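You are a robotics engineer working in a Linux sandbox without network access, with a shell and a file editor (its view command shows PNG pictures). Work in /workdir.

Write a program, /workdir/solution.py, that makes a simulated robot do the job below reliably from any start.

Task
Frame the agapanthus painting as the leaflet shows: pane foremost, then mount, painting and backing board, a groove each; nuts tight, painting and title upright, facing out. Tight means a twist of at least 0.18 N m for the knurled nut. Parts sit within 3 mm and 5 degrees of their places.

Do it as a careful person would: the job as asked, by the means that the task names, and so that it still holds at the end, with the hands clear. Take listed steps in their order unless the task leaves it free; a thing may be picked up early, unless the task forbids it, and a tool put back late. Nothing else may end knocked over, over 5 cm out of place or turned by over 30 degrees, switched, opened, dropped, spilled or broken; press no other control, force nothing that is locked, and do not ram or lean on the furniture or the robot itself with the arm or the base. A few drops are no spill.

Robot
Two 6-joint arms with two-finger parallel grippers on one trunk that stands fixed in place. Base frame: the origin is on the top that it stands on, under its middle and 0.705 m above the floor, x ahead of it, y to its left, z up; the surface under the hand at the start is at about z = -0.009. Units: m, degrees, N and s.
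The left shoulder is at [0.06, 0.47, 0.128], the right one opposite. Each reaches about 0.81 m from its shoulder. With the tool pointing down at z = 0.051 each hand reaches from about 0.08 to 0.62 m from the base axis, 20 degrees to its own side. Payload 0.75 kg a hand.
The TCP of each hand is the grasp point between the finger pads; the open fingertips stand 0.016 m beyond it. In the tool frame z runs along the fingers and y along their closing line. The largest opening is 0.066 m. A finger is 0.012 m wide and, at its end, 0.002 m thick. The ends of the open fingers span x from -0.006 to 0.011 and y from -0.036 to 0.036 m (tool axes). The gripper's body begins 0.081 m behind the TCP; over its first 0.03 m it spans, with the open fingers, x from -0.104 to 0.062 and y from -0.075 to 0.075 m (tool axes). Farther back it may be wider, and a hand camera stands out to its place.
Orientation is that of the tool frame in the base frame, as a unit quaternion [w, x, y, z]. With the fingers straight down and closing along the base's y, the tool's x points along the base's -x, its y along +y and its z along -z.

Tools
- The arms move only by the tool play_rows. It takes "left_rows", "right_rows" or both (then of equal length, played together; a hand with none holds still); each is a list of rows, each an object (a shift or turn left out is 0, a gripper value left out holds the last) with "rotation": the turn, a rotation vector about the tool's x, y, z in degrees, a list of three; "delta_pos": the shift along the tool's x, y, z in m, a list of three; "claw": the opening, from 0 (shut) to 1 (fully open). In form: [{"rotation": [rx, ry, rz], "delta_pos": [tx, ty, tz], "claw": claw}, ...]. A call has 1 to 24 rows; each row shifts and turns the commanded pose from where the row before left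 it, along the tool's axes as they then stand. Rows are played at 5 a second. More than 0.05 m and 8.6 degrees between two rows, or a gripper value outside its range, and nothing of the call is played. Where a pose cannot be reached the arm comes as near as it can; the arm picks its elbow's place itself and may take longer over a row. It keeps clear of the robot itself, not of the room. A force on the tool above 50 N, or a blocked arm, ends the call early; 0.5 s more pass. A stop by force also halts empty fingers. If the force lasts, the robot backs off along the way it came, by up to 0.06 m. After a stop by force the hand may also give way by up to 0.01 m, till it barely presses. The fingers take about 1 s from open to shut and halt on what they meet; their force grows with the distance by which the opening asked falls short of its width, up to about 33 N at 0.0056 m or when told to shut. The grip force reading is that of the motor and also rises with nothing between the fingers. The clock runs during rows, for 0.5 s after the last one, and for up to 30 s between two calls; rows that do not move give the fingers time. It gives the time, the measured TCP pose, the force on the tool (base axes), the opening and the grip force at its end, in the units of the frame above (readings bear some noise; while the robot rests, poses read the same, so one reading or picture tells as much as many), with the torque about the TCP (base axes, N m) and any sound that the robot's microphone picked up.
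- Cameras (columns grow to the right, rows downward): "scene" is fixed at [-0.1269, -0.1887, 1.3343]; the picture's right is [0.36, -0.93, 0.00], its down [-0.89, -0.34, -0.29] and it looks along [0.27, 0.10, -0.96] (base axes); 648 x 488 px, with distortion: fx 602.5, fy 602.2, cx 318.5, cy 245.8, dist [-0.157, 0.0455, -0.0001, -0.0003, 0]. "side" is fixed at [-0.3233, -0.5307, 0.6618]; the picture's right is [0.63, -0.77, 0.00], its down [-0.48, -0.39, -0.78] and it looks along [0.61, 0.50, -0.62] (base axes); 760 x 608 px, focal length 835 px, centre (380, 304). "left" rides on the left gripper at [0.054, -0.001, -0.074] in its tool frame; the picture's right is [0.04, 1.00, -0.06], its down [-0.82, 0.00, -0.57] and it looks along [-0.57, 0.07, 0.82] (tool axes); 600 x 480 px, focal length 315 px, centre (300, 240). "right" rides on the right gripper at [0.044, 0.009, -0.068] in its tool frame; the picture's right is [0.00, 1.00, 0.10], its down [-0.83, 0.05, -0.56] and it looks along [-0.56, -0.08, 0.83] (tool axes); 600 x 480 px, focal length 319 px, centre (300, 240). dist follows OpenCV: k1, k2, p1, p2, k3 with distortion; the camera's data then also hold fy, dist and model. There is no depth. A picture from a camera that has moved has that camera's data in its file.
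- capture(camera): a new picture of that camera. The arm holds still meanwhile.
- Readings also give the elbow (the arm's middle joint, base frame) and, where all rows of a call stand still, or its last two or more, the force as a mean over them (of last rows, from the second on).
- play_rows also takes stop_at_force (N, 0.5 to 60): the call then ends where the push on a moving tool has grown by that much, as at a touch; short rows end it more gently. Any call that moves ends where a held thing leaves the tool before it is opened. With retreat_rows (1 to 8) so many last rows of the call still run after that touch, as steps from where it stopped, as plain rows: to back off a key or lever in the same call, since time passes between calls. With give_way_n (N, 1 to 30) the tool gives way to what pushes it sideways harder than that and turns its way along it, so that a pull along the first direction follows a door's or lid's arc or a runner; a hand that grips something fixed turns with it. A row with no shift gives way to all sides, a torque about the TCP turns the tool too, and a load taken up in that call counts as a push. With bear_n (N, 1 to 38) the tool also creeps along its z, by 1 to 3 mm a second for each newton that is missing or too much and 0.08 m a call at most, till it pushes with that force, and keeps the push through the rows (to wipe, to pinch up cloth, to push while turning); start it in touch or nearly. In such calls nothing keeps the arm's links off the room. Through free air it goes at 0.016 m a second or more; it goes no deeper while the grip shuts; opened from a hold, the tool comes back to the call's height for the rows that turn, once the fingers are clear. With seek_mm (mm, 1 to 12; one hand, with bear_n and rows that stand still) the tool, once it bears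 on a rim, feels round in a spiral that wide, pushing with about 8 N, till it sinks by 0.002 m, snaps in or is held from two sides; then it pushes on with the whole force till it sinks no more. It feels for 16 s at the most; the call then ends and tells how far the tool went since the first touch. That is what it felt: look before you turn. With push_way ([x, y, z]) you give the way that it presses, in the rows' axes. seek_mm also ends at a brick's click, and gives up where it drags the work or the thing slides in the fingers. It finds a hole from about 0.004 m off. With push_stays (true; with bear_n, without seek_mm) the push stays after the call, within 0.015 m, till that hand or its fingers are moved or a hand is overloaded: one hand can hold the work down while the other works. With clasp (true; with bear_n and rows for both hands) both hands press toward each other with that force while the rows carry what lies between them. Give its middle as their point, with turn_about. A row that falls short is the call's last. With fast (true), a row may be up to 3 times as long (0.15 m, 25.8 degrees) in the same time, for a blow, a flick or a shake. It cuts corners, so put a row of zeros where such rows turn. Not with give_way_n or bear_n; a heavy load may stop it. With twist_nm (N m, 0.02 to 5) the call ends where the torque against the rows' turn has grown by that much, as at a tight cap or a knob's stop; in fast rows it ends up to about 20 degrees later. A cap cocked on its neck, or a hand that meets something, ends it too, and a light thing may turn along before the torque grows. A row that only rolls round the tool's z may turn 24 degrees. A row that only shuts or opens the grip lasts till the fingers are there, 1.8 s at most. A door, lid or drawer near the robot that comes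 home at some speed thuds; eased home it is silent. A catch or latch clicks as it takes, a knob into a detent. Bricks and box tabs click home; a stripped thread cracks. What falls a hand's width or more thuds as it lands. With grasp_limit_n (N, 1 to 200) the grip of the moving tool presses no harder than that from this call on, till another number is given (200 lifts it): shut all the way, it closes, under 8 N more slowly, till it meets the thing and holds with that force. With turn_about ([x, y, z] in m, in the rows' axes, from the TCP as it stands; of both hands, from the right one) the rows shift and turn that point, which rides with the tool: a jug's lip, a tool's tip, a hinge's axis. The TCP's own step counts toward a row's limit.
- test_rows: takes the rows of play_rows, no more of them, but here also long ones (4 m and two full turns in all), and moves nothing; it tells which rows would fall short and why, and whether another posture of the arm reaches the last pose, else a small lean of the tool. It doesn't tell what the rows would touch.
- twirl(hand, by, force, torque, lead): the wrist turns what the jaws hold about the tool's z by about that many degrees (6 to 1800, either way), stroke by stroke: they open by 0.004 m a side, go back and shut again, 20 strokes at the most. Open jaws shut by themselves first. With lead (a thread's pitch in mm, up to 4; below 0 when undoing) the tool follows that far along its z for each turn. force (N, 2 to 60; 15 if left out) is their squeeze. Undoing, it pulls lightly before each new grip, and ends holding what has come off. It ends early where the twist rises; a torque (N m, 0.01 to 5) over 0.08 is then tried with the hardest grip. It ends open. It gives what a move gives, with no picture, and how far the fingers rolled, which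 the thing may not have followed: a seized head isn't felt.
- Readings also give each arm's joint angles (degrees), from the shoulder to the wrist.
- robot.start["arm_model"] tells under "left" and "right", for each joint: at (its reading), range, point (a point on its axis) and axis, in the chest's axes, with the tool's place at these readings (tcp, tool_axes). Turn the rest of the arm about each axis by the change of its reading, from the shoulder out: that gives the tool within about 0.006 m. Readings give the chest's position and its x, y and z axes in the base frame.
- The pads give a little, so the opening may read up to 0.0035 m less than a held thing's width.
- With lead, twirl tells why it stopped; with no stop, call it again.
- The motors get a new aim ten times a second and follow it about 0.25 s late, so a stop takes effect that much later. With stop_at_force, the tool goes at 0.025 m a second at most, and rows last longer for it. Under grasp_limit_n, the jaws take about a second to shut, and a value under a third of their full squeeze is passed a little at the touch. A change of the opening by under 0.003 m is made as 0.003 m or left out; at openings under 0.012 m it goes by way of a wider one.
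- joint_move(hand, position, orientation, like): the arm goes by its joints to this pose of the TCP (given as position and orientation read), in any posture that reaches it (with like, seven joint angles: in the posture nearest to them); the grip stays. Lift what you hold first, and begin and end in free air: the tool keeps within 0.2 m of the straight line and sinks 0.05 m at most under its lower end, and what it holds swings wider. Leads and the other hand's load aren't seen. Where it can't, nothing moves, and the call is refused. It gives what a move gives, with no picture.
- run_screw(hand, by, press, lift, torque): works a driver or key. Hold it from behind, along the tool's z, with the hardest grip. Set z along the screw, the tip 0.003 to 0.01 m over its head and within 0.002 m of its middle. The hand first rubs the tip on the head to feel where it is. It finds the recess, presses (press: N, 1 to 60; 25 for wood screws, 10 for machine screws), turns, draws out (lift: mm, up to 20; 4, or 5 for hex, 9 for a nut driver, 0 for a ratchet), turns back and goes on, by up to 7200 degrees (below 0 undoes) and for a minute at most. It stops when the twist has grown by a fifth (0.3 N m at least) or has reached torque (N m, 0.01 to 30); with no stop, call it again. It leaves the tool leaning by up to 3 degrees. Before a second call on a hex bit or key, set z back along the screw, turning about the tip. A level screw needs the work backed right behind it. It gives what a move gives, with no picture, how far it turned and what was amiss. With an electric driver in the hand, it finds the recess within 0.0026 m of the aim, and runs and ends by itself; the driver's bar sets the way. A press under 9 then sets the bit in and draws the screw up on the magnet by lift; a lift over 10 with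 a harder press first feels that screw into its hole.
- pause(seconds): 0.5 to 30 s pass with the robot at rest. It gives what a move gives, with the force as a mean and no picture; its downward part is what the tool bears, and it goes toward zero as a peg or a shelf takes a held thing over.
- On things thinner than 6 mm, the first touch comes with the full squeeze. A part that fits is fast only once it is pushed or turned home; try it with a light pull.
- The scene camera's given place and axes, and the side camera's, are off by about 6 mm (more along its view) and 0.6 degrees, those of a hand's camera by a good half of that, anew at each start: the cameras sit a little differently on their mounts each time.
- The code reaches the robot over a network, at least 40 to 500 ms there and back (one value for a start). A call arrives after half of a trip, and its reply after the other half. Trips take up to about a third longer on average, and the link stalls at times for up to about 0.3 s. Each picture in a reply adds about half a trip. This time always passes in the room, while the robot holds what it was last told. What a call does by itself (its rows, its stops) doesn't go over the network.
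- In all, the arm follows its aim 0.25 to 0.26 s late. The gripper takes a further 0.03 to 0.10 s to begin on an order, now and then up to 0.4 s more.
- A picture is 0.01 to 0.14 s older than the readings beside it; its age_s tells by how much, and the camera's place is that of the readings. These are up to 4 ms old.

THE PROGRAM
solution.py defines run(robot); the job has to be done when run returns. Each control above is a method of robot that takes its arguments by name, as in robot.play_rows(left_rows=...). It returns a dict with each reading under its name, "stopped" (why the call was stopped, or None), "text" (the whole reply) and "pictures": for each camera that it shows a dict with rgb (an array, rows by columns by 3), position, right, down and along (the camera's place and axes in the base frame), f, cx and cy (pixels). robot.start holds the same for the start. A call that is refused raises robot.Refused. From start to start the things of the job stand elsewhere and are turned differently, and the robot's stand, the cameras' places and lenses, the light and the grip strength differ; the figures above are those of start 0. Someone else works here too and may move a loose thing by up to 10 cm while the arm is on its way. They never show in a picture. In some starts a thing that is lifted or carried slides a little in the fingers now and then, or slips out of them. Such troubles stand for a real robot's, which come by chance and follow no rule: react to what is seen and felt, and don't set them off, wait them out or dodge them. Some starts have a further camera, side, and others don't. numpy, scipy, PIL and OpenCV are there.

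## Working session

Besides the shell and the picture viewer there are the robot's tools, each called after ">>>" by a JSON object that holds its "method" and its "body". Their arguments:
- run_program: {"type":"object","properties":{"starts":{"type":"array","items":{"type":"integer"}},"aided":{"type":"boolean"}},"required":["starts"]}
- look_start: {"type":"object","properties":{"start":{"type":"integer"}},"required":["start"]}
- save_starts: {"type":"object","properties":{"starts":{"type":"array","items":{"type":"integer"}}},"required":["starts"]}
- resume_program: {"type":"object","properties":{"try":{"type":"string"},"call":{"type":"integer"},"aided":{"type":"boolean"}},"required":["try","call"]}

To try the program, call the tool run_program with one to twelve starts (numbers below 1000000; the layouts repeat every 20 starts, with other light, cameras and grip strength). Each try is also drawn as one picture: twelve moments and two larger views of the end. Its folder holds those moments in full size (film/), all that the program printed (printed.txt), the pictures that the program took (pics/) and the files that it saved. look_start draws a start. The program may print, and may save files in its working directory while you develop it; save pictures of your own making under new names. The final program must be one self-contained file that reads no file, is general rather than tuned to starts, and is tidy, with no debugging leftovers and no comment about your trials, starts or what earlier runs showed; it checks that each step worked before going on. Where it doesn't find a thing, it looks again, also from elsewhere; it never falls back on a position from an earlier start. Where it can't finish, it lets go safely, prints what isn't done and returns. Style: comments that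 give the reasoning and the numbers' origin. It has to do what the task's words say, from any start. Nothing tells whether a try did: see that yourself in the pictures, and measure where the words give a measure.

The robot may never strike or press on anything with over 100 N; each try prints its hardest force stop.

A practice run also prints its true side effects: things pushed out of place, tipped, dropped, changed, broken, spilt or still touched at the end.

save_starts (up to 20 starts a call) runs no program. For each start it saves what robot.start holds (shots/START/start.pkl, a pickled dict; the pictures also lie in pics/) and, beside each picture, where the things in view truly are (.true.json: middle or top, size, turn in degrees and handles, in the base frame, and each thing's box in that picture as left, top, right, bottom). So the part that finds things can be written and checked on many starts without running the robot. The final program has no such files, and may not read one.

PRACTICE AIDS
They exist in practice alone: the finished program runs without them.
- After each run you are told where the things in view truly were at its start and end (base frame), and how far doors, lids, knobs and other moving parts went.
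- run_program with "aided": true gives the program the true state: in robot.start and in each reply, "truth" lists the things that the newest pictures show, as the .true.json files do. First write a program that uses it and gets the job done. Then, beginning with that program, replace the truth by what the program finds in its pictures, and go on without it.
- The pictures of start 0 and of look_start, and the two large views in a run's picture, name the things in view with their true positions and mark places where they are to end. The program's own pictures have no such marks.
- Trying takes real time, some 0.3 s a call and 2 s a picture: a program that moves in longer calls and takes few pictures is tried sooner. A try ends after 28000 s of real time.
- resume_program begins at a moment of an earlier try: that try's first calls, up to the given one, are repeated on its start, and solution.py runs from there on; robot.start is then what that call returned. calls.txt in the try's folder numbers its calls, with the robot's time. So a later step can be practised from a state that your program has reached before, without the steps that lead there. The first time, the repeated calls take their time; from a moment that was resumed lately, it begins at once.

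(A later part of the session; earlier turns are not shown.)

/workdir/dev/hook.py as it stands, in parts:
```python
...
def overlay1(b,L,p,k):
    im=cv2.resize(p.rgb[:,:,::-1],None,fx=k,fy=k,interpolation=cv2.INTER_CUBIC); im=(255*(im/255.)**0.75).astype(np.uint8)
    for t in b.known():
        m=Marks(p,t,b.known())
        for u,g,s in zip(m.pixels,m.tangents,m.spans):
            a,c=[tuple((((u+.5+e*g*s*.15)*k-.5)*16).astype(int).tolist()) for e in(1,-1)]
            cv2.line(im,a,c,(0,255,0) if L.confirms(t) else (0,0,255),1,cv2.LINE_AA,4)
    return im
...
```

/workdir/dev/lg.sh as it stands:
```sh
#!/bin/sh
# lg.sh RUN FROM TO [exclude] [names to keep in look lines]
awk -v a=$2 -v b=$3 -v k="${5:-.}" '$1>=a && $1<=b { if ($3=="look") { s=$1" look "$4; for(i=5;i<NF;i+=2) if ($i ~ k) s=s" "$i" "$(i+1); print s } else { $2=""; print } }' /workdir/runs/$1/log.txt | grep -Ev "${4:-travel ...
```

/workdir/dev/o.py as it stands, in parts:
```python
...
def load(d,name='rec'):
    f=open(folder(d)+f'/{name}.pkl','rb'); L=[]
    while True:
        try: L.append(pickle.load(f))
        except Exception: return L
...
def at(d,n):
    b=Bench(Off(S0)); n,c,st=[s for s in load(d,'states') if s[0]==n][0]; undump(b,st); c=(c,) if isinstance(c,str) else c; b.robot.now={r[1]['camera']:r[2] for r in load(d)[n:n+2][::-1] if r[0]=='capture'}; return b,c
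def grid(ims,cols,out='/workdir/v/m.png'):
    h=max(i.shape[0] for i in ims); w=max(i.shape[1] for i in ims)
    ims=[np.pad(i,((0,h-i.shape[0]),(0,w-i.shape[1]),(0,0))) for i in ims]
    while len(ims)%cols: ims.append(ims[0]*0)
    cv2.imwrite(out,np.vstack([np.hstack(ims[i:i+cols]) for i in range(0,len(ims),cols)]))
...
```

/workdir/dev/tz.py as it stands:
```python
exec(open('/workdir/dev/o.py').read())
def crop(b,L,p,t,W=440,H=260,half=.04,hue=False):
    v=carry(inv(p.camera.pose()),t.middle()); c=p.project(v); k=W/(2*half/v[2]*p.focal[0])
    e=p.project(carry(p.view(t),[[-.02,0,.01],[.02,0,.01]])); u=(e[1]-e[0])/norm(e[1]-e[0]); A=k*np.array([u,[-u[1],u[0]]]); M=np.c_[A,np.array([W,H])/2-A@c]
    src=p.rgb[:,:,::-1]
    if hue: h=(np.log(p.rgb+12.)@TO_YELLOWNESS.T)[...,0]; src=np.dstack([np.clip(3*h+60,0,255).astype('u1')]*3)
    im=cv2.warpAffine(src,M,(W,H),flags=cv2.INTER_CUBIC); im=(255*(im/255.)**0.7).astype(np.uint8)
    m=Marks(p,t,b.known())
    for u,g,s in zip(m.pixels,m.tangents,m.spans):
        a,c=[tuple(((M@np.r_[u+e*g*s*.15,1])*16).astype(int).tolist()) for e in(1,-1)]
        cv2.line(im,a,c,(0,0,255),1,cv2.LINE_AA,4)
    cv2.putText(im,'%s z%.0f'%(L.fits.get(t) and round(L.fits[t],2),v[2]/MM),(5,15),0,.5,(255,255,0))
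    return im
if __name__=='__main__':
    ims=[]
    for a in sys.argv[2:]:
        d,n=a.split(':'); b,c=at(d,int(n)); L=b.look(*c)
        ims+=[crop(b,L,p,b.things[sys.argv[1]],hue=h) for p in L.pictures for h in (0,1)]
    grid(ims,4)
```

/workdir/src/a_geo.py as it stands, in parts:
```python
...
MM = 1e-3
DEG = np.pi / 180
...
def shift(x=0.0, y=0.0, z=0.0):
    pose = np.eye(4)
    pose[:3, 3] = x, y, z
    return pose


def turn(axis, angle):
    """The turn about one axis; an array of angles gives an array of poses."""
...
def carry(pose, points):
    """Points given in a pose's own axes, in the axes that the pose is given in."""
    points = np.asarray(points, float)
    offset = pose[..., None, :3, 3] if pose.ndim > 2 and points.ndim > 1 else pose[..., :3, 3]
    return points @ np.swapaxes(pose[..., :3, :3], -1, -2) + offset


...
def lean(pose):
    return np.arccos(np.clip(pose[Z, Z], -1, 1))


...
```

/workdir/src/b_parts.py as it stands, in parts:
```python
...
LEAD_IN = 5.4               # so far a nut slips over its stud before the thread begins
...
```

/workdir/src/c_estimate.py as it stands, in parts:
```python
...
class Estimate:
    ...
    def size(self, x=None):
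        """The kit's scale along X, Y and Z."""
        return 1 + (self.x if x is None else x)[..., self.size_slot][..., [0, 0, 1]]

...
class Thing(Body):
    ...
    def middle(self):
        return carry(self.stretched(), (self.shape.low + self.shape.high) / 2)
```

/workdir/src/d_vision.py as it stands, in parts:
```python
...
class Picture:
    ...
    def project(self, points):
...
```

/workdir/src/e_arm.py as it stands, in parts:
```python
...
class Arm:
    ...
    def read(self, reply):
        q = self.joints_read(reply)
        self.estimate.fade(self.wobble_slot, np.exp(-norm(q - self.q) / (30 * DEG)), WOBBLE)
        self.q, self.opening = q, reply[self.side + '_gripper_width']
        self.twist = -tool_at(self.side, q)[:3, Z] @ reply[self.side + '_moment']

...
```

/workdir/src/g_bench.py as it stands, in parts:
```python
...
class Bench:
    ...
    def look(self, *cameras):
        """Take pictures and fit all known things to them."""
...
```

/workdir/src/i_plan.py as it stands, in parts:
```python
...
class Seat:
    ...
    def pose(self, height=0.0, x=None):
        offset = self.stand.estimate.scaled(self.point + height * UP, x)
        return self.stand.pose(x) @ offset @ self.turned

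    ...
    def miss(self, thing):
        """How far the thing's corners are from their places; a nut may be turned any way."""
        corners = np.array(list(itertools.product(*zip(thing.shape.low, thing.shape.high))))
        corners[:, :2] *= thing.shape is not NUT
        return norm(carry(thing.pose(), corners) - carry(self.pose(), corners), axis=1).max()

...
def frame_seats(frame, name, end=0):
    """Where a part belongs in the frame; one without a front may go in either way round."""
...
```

```bash
cd /workdir && cat > dev/tn2.py <<'E'
"""tn2.py RUN name end FROM TO: true nut pose over the stud's top, and the estimate"""
exec(open('/workdir/dev/o.py').read())
d,name=sys.argv[1:3]; a,z=map(int,sys.argv[3:5])
for n,c,st in load(d,'states'):
    if a<=n<=z and len(c)==2:
        b,c=at(d,n); tr=[t for cam in c for t in b.robot.now[cam].get('truth',[])]
        L=b.look(*c); t=b.things[name]; s=min([frame_seats(b.frame,name,e)[0] for e in (1,-1)],key=lambda s:s.miss(t))
        T=min([x for x in tr if 'nut' in x['name']],key=lambda x:norm(x['centre']-t.middle())); F=[t for t in tr if 'standing' in t['name']][0]
        e=inv(s.pose(LEAD_IN+9))@t.at(0,0,9)
        P=shift(*F['centre'][:2],F['centre'][2]-F['size'][2]/2)@turn(Z,F['yaw']*DEG)
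        tc=carry(inv(P),T['centre'])/MM-b.estimate.size()*(s.point+(0,0,LEAD_IN+9))
        print(n,'true',tc.round(1),T['tilt'],'est',(e[:3,3]/MM).round(1),'%.0f'%(lean(t.pose())/DEG),F['centre'],F['yaw'])
E
OMP_NUM_THREADS=1 python3 dev/tn2.py 041_start176 'first nut' 290 480; sh dev/lg.sh 041_start176 450 480 'travel|settle|look' | cut -c1-110 | head; OMP_NUM_THREADS=1 python3 - <<'E'
import sys; __name__='x'; exec(open('/workdir/dev/tz.py').read())
ims=[]
for n in (299,324,446):
    b,c=at('041_start176',n); L=b.look(*c); t=b.things['first nut']
    for p in L.pictures:
        im=overlay1(b,L,p,4); u=(4*p.project(carry(inv(p.camera.pose()),t.at(0,0,0)[:3,3]))).astype(int); im=np.pad(im,((300,300),(300,300),(0,0))); ims.append(im[u[1]+60:u[1]+540,u[0]+20:u[0]+580])
grid(ims[::2]+ims[1::2],3)
E
```

```text
294 true [-0.4  0.7 22.4] 3 est [-1.2 -0.2 21.8] 2 [0.329, 0.043, 0.065] -93.0
299 true [0.6 0.7 2.4] 1 est [-0.5  0.   1.1] 1 [0.329, 0.043, 0.065] -93.0
305 true [ 0.7 -0.7  4.4] 2 est [-0.3  0.1  3.7] 0 [0.329, 0.043, 0.065] -92.0
314 true [ 1.7 -0.7  3.4] 2 est [0.2 0.4 1.7] 1 [0.329, 0.043, 0.065] -92.0
324 true [0.6 0.3 3.4] 2 est [-0.2  0.4  1.3] 2 [0.329, 0.043, 0.065] -92.0
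334 true [ 1.7 -0.7  5.4] 1 est [ 0.2 -0.3  4. ] 1 [0.329, 0.043, 0.065] -92.0
345 true [ 1.7 -0.7  4.4] 1 est [ 0.4 -0.5  3.4] 1 [0.329, 0.043, 0.065] -92.0
359 true [ 0.7 -0.7  4.4] 2 est [-0.1  0.1  3.4] 0 [0.329, 0.043, 0.065] -92.0
365 true [ 0.7 -0.7  5.4] 2 est [-0.1 -0.6  4.6] 0 [0.329, 0.043, 0.065] -92.0
375 true [ 0.7 -0.7  2.4] 2 est [ 0.1 -0.2  1.7] 1 [0.329, 0.043, 0.065] -92.0
382 true [0.6 0.3 4.4] 2 est [-0.3  0.3  3.5] 0 [0.329, 0.043, 0.065] -92.0
390 true [ 0.6  0.3 -0.6] 5 est [-0.6  0.5 -1.2] 1 [0.329, 0.043, 0.065] -92.0
406 true [ 0.7 -0.7  4.4] 5 est [-0.  -0.5  2.6] 0 [0.329, 0.043, 0.065] -92.0
422 true [-0.3 -0.7 23.4] 6 est [-1.3  0.2 22.6] 2 [0.329, 0.043, 0.065] -92.0
432 true [0.6 0.3 3.4] 5 est [-0.3  0.7  2.3] 1 [0.329, 0.043, 0.065] -92.0
439 true [0.6 0.3 5.4] 4 est [0.  0.4 5.1] 1 [0.329, 0.043, 0.065] -92.0
446 true [1.6 0.3 3.4] 4 est [0.1 0.5 1.9] 2 [0.329, 0.043, 0.065] -92.0
456 true [0.6 0.3 4.4] 2 est [-0.3  0.4  3.5] 1 [0.329, 0.043, 0.065] -92.0
460 true [ 0.7 -0.7 -2.6] 0 est [-0.9 -0.  -4.4] 1 [0.329, 0.043, 0.065] -92.0
464 true [ 0.7 -0.7 -2.6] 0 est [-0.6 -0.2 -4.3] 0 [0.329, 0.043, 0.065] -92.0
450 nod -5 [0.5 0.9 -1.1 0.5 0.9 -1.1] 
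451 nod -7 [0.7 0.9 -1 0.7 0.9 -1] 
452 nod 4 [1.2 1.1 4 1.2 1.1 4] 
457 measure [-0.3 0.3 3.5 -0.3 0.3 3.5] d 0.26 in [0 -0.1 0.1 0.3 -1.4 0.1] (2)
458 nod -5 [-0.6 -0.1 -4.1 -0.6 -0.1 -4.1] 
459 nod -9 [-0.6 -0.1 -4.1 -0.6 -0.1 -4.1] 
461 measure [-0.9 -0.2 -4.4 -0.9 -0.2 -4.4] d 0.24 in [-0.2 0 -0.1 0.4 -1.4 0.1] (2)
465 release [-0.6 -0.2 0.6 0.1 0 0] (4)
465 ===== first nut
479 twist -148:-0.03 0:0.02 0:0.00 30:0.00 -150:-0.02 -150:0.03
```

View /workdir/v/m.png

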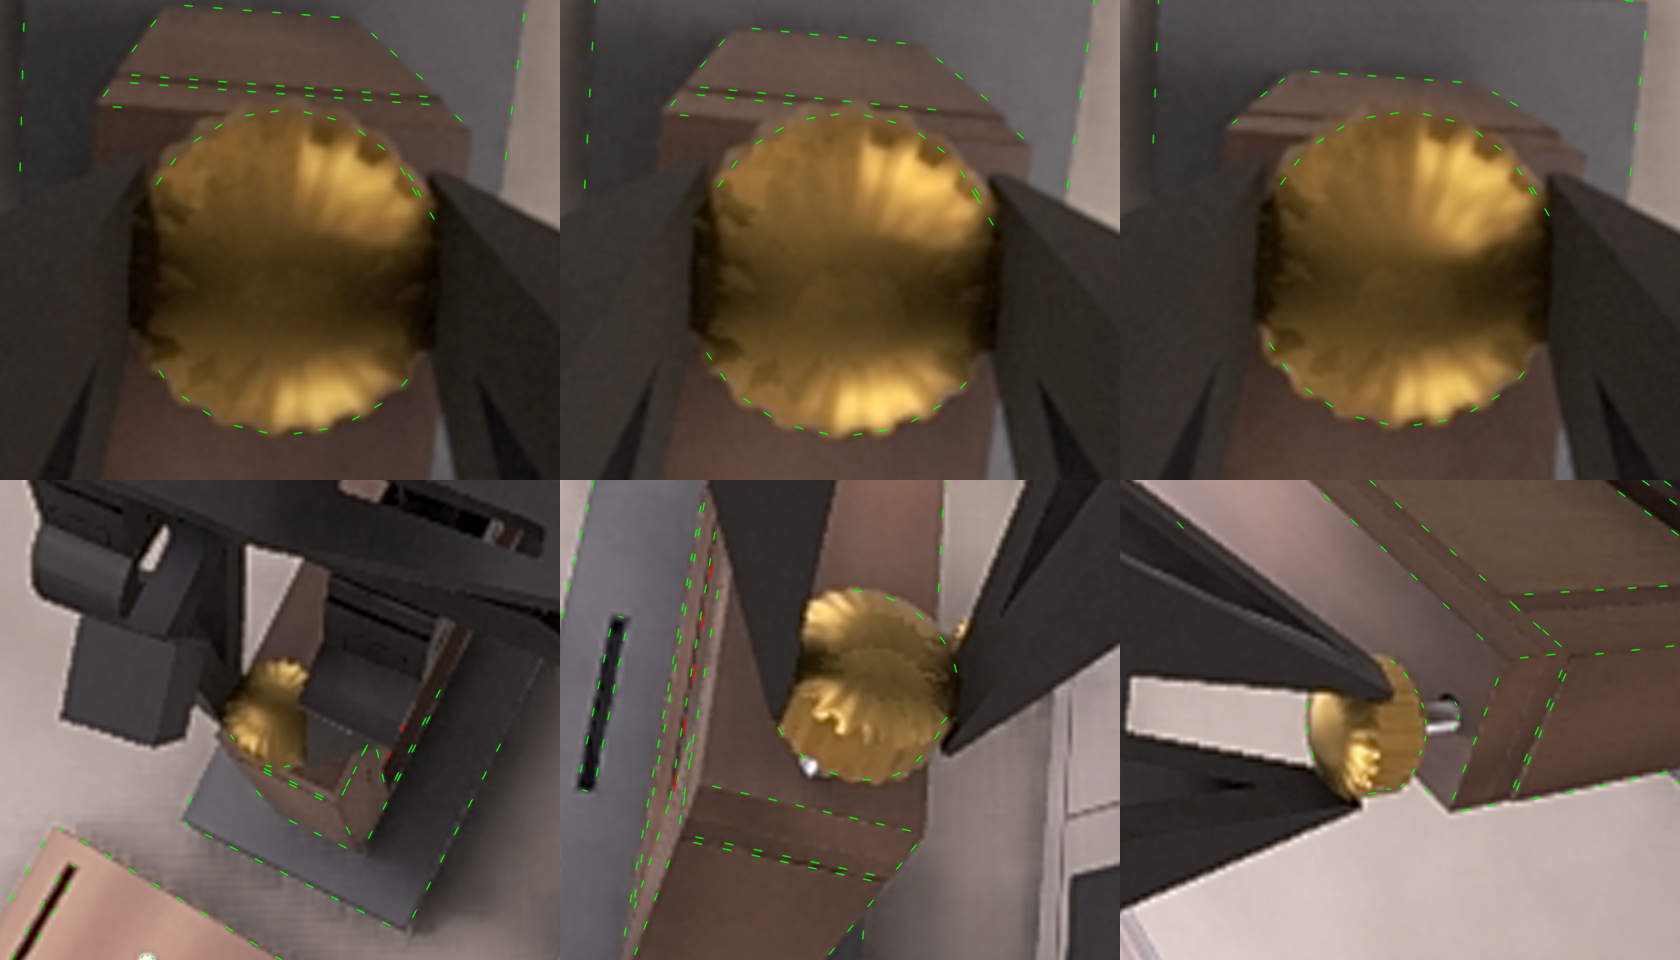

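```bash
cd /workdir && cat mk.sh && wc -l src/*.py && awk 'length>100 {print FILENAME": "FNR}' src/[a-z]_*.py
```

```text
#!/bin/sh
cd /workdir; cat src/[a-z]_*.py > solution.py
[ -n "$1" ] && cat dev/hook.py dev/$1.py >> solution.py
python3 -m py_compile solution.py
   194 src/a_geo.py
   159 src/b_parts.py
   142 src/c_estimate.py
   321 src/d_vision.py
   341 src/e_arm.py
    88 src/f_find.py
   239 src/g_bench.py
   181 src/h_survey.py
   307 src/i_plan.py
   384 src/j_handle.py
   104 src/k_job.py
  2460 total
src/d_vision.py: 118
src/d_vision.py: 257
src/e_arm.py: 163
src/i_plan.py: 183
src/i_plan.py: 304
src/j_handle.py: 62
src/j_handle.py: 340
```

```bash
cd /workdir && cat src/j_handle.py
```

```text
# ------------------------------------------------------------------------------- handling

HOVER = 3.0                 # mm over the mouth, while aiming
# The pads centre a part and square it to themselves; it shifts and turns along them only.
ALONG_PADS = np.array([1, 0, 1, 0, 1, 0])
IN_GRIP = spread((2, 0.3, 2.5), (0.3, 3.5, 0.3))


class Transfer:
    """Carries out a plan: takes the thing, brings it over its seat and puts it in."""

    def __init__(self, plan):
        self.arm, self.thing, self.seat = plan.arm, plan.thing, plan.seat
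        self.hold, self.grasp, self.bench = plan.hold, plan.grasp, plan.arm.bench
        self.ends = np.outer((-1, 1), (self.hold.reach, 0, 0)) * MM     # they meet the mouth first
        self.watch = None

    def run(self):
        if self.thing.parent is not self.arm:
            self.take()
        check_frame(self.bench)
        self.bench.go(self.arm, self.posture(self.seat.clear))
        try:
            self.approach()
            if self.seat.mouth:
                self.enter()
                self.lower()
            else:
                self.set_down()
        except Trouble:
            self.arm.rise(self.way_out())
            raise
        self.release()

    def way_out(self):
        """How far the part has to rise to be clear of what it stands in."""
        if self.thing.parent is None:
            return LIFT * MM
        top = self.seat.pose(self.seat.clear)[Z, 3]
        return max(top - carry(self.thing.pose(), self.ends)[:, Z].min(), MM)

    # Taking.

    def grasping(self, height):
        """The tool's pose so high over the grasp. A leaning plate is gripped upright."""
        pose, tip = self.thing.unleant(), carry(self.grasp, FINGERTIP * UP)
        aside = carry(self.thing.pose(), tip) - carry(pose, tip)
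        return shift(*aside + height * MM * UP) @ pose @ self.grasp

    def take(self):
        arm, thing = self.arm, self.thing
        lift = self.way_out() if thing.parent is self.bench.frame else LIFT * MM
        self.bench.go(arm, arm.joints(self.grasping(LIFT)), self.hold.opening)
        self.bench.look(arm.side)
        try:
            # At 22 mm the fingertips are about level with the thing's top: the last look.
            arm.glide(self.grasping(22))
            arm.settle(self.grasping(22), spread(1.5, 1.5))
            look = self.bench.look(arm.side)
            if not look.confirms(thing) or thing.shape is NUT and plainness(look.picture, thing) < -0.3:
                thing.parent = None
                raise Trouble(f'the {thing.name} is not seen as it was')
            if norm((self.grasping(22) - arm.pose())[:2, 3]) > 6 * MM:
                raise Trouble(f'the {thing.name} is seen beside the fingers')
            arm.glide(self.grasping(1.5), 6 * MM)
            arm.settle(self.grasping(0), spread(1, 1), tries=12)
            arm.grip(0)
            self.check_grip()
            thing.put(arm, IN_GRIP, self.gripped, self.grasp)
        finally:
            arm.rise(lift)
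        self.check_grip()

    def gripped(self, x):
        tool = self.arm.pose(x)
        offset = to_vector(inv(tool) @ self.thing.pose(x) @ self.grasp) * ALONG_PADS
        return tool @ from_vector(offset) @ inv(self.grasp)

    def check_grip(self):
        arm, opening = self.arm, self.arm.opening
        if not arm.holds(self.hold.width):
            self.thing.parent = None
            arm.grip(self.hold.opening)
            raise Trouble(f'the fingers stood {opening / MM:.1f} mm apart, '
                          f'which is not the width of the {self.thing.name}')

    # Aiming.

    def posture(self, height):
        return self.seat.posture(self.arm, inv(self.thing.on_parent()), height)

    def offsets(self, x=None):
        """Where the part's two ends are, from where they enter the mouth."""
        relative = inv(self.seat.pose(self.seat.mouth, x)) @ self.thing.pose(x)
        return carry(relative, self.ends) - self.ends

    def height(self):
        """Over the mouth, in the mm of the parts' tables."""
        return self.offsets()[:, Z].mean() / self.bench.estimate.size()[Z] / MM

    def doubt(self):
        return norm(self.bench.estimate.slopes(lambda x: self.offsets(x)[..., :2])[1], axis=1).max()

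    def measure(self, doubt=0.5 * MM):
        """Look with both hands' cameras until the part's place against its seat is sure."""
        self.thing.loosen(IN_GRIP / 5)
        for leniency in (1, 1.1, 1.2, 1.27):
            self.check_grip()
            look = self.bench.look(*SIDE)
            sure = look.confirms(self.seat.stand) and self.doubt() < doubt * leniency ** 2
            if look.confirms(self.thing, 0.7 / leniency) and (sure or not self.seat.mouth):
                return
            self.watch.move()
        raise Trouble(f'the {self.thing.name} cannot be made out over its place')

    def hover(self, height, slack=1.0):
        in_hand = self.thing.on_parent()
        goal = self.arm.pose_at(self.posture(self.seat.mouth + height)) @ in_hand
        self.arm.settle(goal, slack * self.hold.tolerance, in_hand)

    def nod(self, height):
        """Move by the shoulder alone to so many mm over the mouth; gives the height reached."""
        rise = (height - self.height()) * MM
        rises = np.linspace(0, rise, 2 + int(abs(rise) / (8 * MM)))[1:]
        self.arm.follow(raised(self.arm.q, self.thing.pose()[:3, 3], self.arm.side, rises), False)
        return self.height()

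    def approach(self):
        """Bring the idle hand's camera near, out of the part's way, and come down to the seat."""
        arm, seat = self.arm, self.seat
        swept = [arm.balls(self.posture(height)) for height in np.linspace(0, seat.clear, 6)]
        half = self.thing.shape.high[Z] / 2 / MM
        points = [carry(seat.pose(seat.mouth + height), self.ends) for height in (0, half)]
        self.watch = Watch(self.bench.other(arm), np.vstack(points), keep_clear=swept,
                           face=seat.pose()[:3, Y] if self.hold.reach else None)
        self.watch.move()
        self.measure(1.5 * MM)
        if Plan(self.bench, self.thing, [seat]).ease < -0.2:
            raise Trouble(f'the {self.thing.name} sits too far askew in the fingers')
        self.hover(seat.clear - seat.mouth, 6)
        self.nod(10)
        self.hover(9, 2.5)

    def aim(self):
        self.hover(HOVER, 1.5)
        self.measure()
        self.hover(HOVER)

    # Putting.

    def enter(self):
        """Dip into the mouth. The joints stray by about half a millimetre on the way, so the part
        may come down on the rim instead; the soft arm then stays high, pressing a few newtons."""
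        for attempt in range(12):
            if attempt % 3 == 2:
                self.watch.move()
            self.aim()
            height = self.nod(-5)
            if -3 < height < -1:
                height = self.nod(-7)
            if height < -3:
                self.nod(-9)
                self.measure(MM)
                offsets = self.offsets()
                # A rack's slot is long, and has no neighbour that could be taken for it.
                in_line = self.seat.stand.name in RACKS or np.abs(offsets[:, :2]).max() < 3 * MM
                if in_line and offsets[:, Z].max() < -3 * MM:
                    return
            self.nod(HOVER + 1)
            self.thing.loosen(IN_GRIP / 2)
        raise Trouble(f'the {self.thing.name} does not go in')

    def lower(self):
        """Go down as far as the part goes easily; a last 15 mm it may slide by itself."""
        arm, seat = self.arm, self.seat
        for enough in (3, 4, 15):
            if self.height() < seat.let_go - seat.mouth + enough:
                return
            arm.glide(seat.pose(seat.let_go) @ inv(self.thing.on_parent()), 6 * MM, learn=False)
            self.check_grip()
            self.thing.loosen(IN_GRIP / 5)
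            self.bench.look(*SIDE)
        raise Trouble(f'the {self.thing.name} sticks on its way down')

    def set_down(self):
        self.aim()
        self.nod(-1.5)

    def release(self):
        arm, thing, seat = self.arm, self.thing, self.seat
        arm.grip(self.hold.width + 14 * MM)
        seat.receive(thing)
        arm.rise(LIFT * MM)
        if lean(seat.pose()) > 10 * DEG:
            thing.parent = None     # it rocks and rolls, and has to be found anew
            return
        looks = itertools.chain([self.bench.look(*SIDE)], self.watch.looks(3))
        if not any(self.bench.find_in(thing, look, seat.and_neighbours()) for look in looks):
            thing.parent = None
            raise Trouble(f'the {thing.name} is not seen where it was let go')


# The twist is read from the wrist's motor, with some 0.02 N m of noise; the task asks for 0.18.
# From about 0.4 N m on, the frame itself would turn on the table.
TIGHT = 0.25
SNUG = 0.09                 # a nut that runs free shows no twist at all
FREE_RUN = 4.5 * 360 * DEG  # some 6 mm of thread lie above the rail, at about 1 mm a turn


class Screwing:
    """Runs a nut down its stud by strokes of the wrist, with the hand plumb, and tightens it."""

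    def __init__(self, bench, nut, seat):
        self.bench, self.nut, self.hold = bench, nut, HOLDS[nut.name]
        self.seat = Seat(bench.frame, (*seat.point[:2], POST_TOP + RAIL_TOP),
                         slack=spread((0.2, 0.2, 3), 0.3))
        strokes = {arm: self.stroke_of(arm) for arm in bench.arms.values()}
        self.arm, self.stroke = max(strokes.items(), key=lambda item: len(item[1]))
        self.posture = None         # the one that has the hand's axis on the stud
        self.idle_twists = []       # read on free turns forward: the wrist's own friction
        # Both studs are alike, so a nut that is done tells more exactly how far this one runs.
        done = [bench.things[name].turned for name in NUTS if name != nut.name]
        self.free_run = max(FREE_RUN, 0.85 * done[0])

    def plumb(self, yaw, height=0):
        """7 mm over the rail, the fingertips pass over it even if the arm sinks a little, and
        the pads are on the nut all its way down."""
        return shift(*self.seat.pose(7 + height)[:3, 3] + FINGERTIP * UP) @ pointing_down(yaw)

    def stroke_of(self, arm):
        """The longest run of postures over the nut, 10 degrees of roll apart, that are clear."""
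        q = arm.joints(np.array([self.plumb(0, height) for height in (NUT_LIFT + 2, 0)]))
        q = np.tile(q, (31, 1, 1))
        q[..., 5] = np.arange(-150, 151, 10)[:, None] * DEG
        clear = ease(arm, q, self.hold.opening, self.bench.room(without=[self.nut])) > 0.1
        runs = [list(run) for good, run in itertools.groupby(range(31), clear.item) if good]
        return q[max(runs, key=len, default=[]), 0]

    def run(self):
        arm = self.arm
        if len(self.stroke) < 10:
            raise Trouble(f'no hand can turn the {self.nut.name} there')
        first, last = self.stroke[[0, -1], 5]
        # Pictures from two ends of a half turn tell where the wrist's axis truly is.
        self.bench.go(arm, self.stroke[:19][-1], self.hold.opening)
        self.bench.look(arm.side)
        arm.roll(first)
        self.bench.look(arm.side)
        try:
            arm.glide(self.plumb(heading(arm.pose()), 2), 6 * MM)
            for _ in range(12 * 36 // len(self.stroke)):    # twice the turns that it should take
                if self.run_down(first, last) and self.tighten(first):
                    break
            else:
                raise Trouble(f'the {self.nut.name} does not come tight')
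        finally:
            self.let_go()
            arm.rise(NUT_LIFT * MM)
        self.check_seating()

    def let_go(self):
        """The frame slides more easily than the arm gives way, so it has followed the hand."""
        self.arm.grip(self.hold.opening)
        self.bench.frame.loosen(NUDGED / 2)

    def take_hold(self, angle):
        """Grip the nut anew at this roll."""
        arm = self.arm
        self.let_go()
        arm.roll(angle - 5 * DEG, self.posture)
        self.seat.receive(self.nut)
        if not self.bench.look(arm.side).confirms(self.bench.frame):
            raise Trouble('the frame is not seen where it was')
        arm.settle(self.plumb(heading(arm.pose())), spread((0.6, 0.6, 1.1), (1, 1, 20)), tries=16)
        self.posture = arm.q
        arm.roll(angle)
        self.idle_twists.append(arm.twist)
        arm.grip(0)
        self.check_hold()

    def check_hold(self):
        if not self.arm.holds(self.hold.width):
            raise Trouble(f'the {self.nut.name} is not felt between the fingers')

    def run_down(self, first, last):
        """One stroke; tells whether the nut has come snug. The frame would turn before the
        robot's own stop on twist acts, so the last turns are made in steps, feeling after each."""
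        arm, nut = self.arm, self.nut
        self.take_hold(first)
        while arm.q[5] < last - 3 * DEG:
            step = np.clip(self.free_run - nut.turned, 12 * DEG, (12 if nut.snug else 100) * DEG)
            before = arm.q[5]
            stopped = arm.roll(min(before + step, last), self.posture, twist_nm=TIGHT)
            nut.turned += arm.q[5] - before
            self.check_hold()
            if stopped or self.twist() > SNUG:
                nut.snug |= self.twist() > 1.5 * SNUG
                self.let_go()
                arm.regain_command()
                return True
            self.idle_twists.append(arm.twist)
        return False

    def wind(self, angle):
        """Turn on from the last command, so that the wrist stays wound up."""
        stopped = self.arm.send([self.arm.command + angle * np.eye(6)[5]])
        self.check_hold()
        if stopped:
            raise Trouble(f'the turn of the {self.nut.name} was stopped: {stopped}')

    def twist(self):
        return self.arm.twist - np.median(self.idle_twists)

    def tighten(self, angle):
        """Wind the soft wrist up in small steps, until two readings in a row are high enough.
        The pads may slide some 45 degrees over the knurls before they bite, and take hold anew
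        every 14 degrees. Gives False if they do not, or if the nut turns out to run free still."""
        arm, nut = self.arm, self.nut
        for _ in range(6):
            self.take_hold(angle)
            twists = [0]
            while arm.command[5] < angle + 14 * DEG or twists[-1] > max(twists[-2], 2 * SNUG):
                self.wind(np.interp(twists[-1], (SNUG, TIGHT + SNUG), (2, 0.3)) * DEG)
                twists.append(self.twist())
                if min(twists[-2:]) > TIGHT:
                    return True
            nut.snug |= max(twists) > 1.5 * SNUG
            if not nut.snug and np.mean(twists[-4:]) < SNUG / 2:
                break
            angle = arm.q[5]
        return False

    def check_seating(self):
        """A nut that binds on its way down would feel tight as well."""
        watch = Watch(self.arm, [self.seat.pose(NUT_TOP + 2)[:3, 3]])
        for _ in range(2):
            self.nut.put(self.bench.frame, self.seat.slack / 2, lambda x: self.seat.pose(0, x))
            if any([look.confirms(self.nut) for look in watch.looks(2)]) and self.seat.holds(self.nut):
                return
        raise Trouble(f'the {self.nut.name} feels tight, but is not seen down on the rail')


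def drag_frame(arm, grasp, poses):
    """Draw the frame through these poses by one post."""
    bench, frame, hold = arm.bench, arm.bench.frame, HOLDS['frame']
    off = shift(z=-POST_LIFT * MM)
    bench.park(bench.other(arm))
    bench.go(arm, arm.joints(poses[0] @ grasp @ off), hold.opening)
    seen = bench.look(arm.side).confirms(frame)
    if not seen or norm((frame.pose() @ grasp - poses[0] @ grasp)[:3, 3]) > 10 * MM:
        raise Trouble('the frame is not seen where it was')
    try:
        arm.glide(upright(frame.pose()) @ grasp)
        arm.settle(upright(frame.pose()) @ grasp, spread(1.5, 1), tries=5)
        arm.grip(0)
        if not arm.holds(hold.width):
            raise Trouble('the post is not felt between the fingers')
        # Against the frame's friction the soft arm trails by some 13 mm and 3 degrees. So it is
        # led by what it was last seen to trail, in the table's plane.
        lead = np.zeros(6)
        for pose in [*poses[1:], poses[-1], poses[-1]]:
            stopped = arm.glide(pose @ from_vector(lead) @ grasp, 6 * MM, learn=False)
            trail = to_vector(inv(arm.pose() @ inv(grasp)) @ pose) * [1, 1, 0, 0, 0, 1]
            lead = np.clip(lead + 0.6 * trail, -spread(20, 6), spread(20, 6))
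            table_seat(bench, arm.pose() @ inv(grasp)).receive(frame)
            if stopped:
                raise Trouble(f'the frame does not slide: {stopped}')
    finally:
        arm.follow(arm.q, learn=False)      # unwind, or the hand would spring aside as it opens
        arm.grip(hold.opening)
        arm.glide(arm.pose() @ off)
    bench.look(arm.side)


def check_frame(bench):
    """Someone may have moved the frame, which no arm is to run into."""
    frame, look = bench.frame, bench.look('scene')
    if look.fits[frame] is not None and not look.confirms(frame, GOOD_FIT - 0.1 * frame.troubles):
        if not bench.find_near(frame, look):
            frame.parent = None
            frame.troubles += 1     # perhaps this camera just sees it badly
        raise Trouble('the frame is not seen where it was')
```

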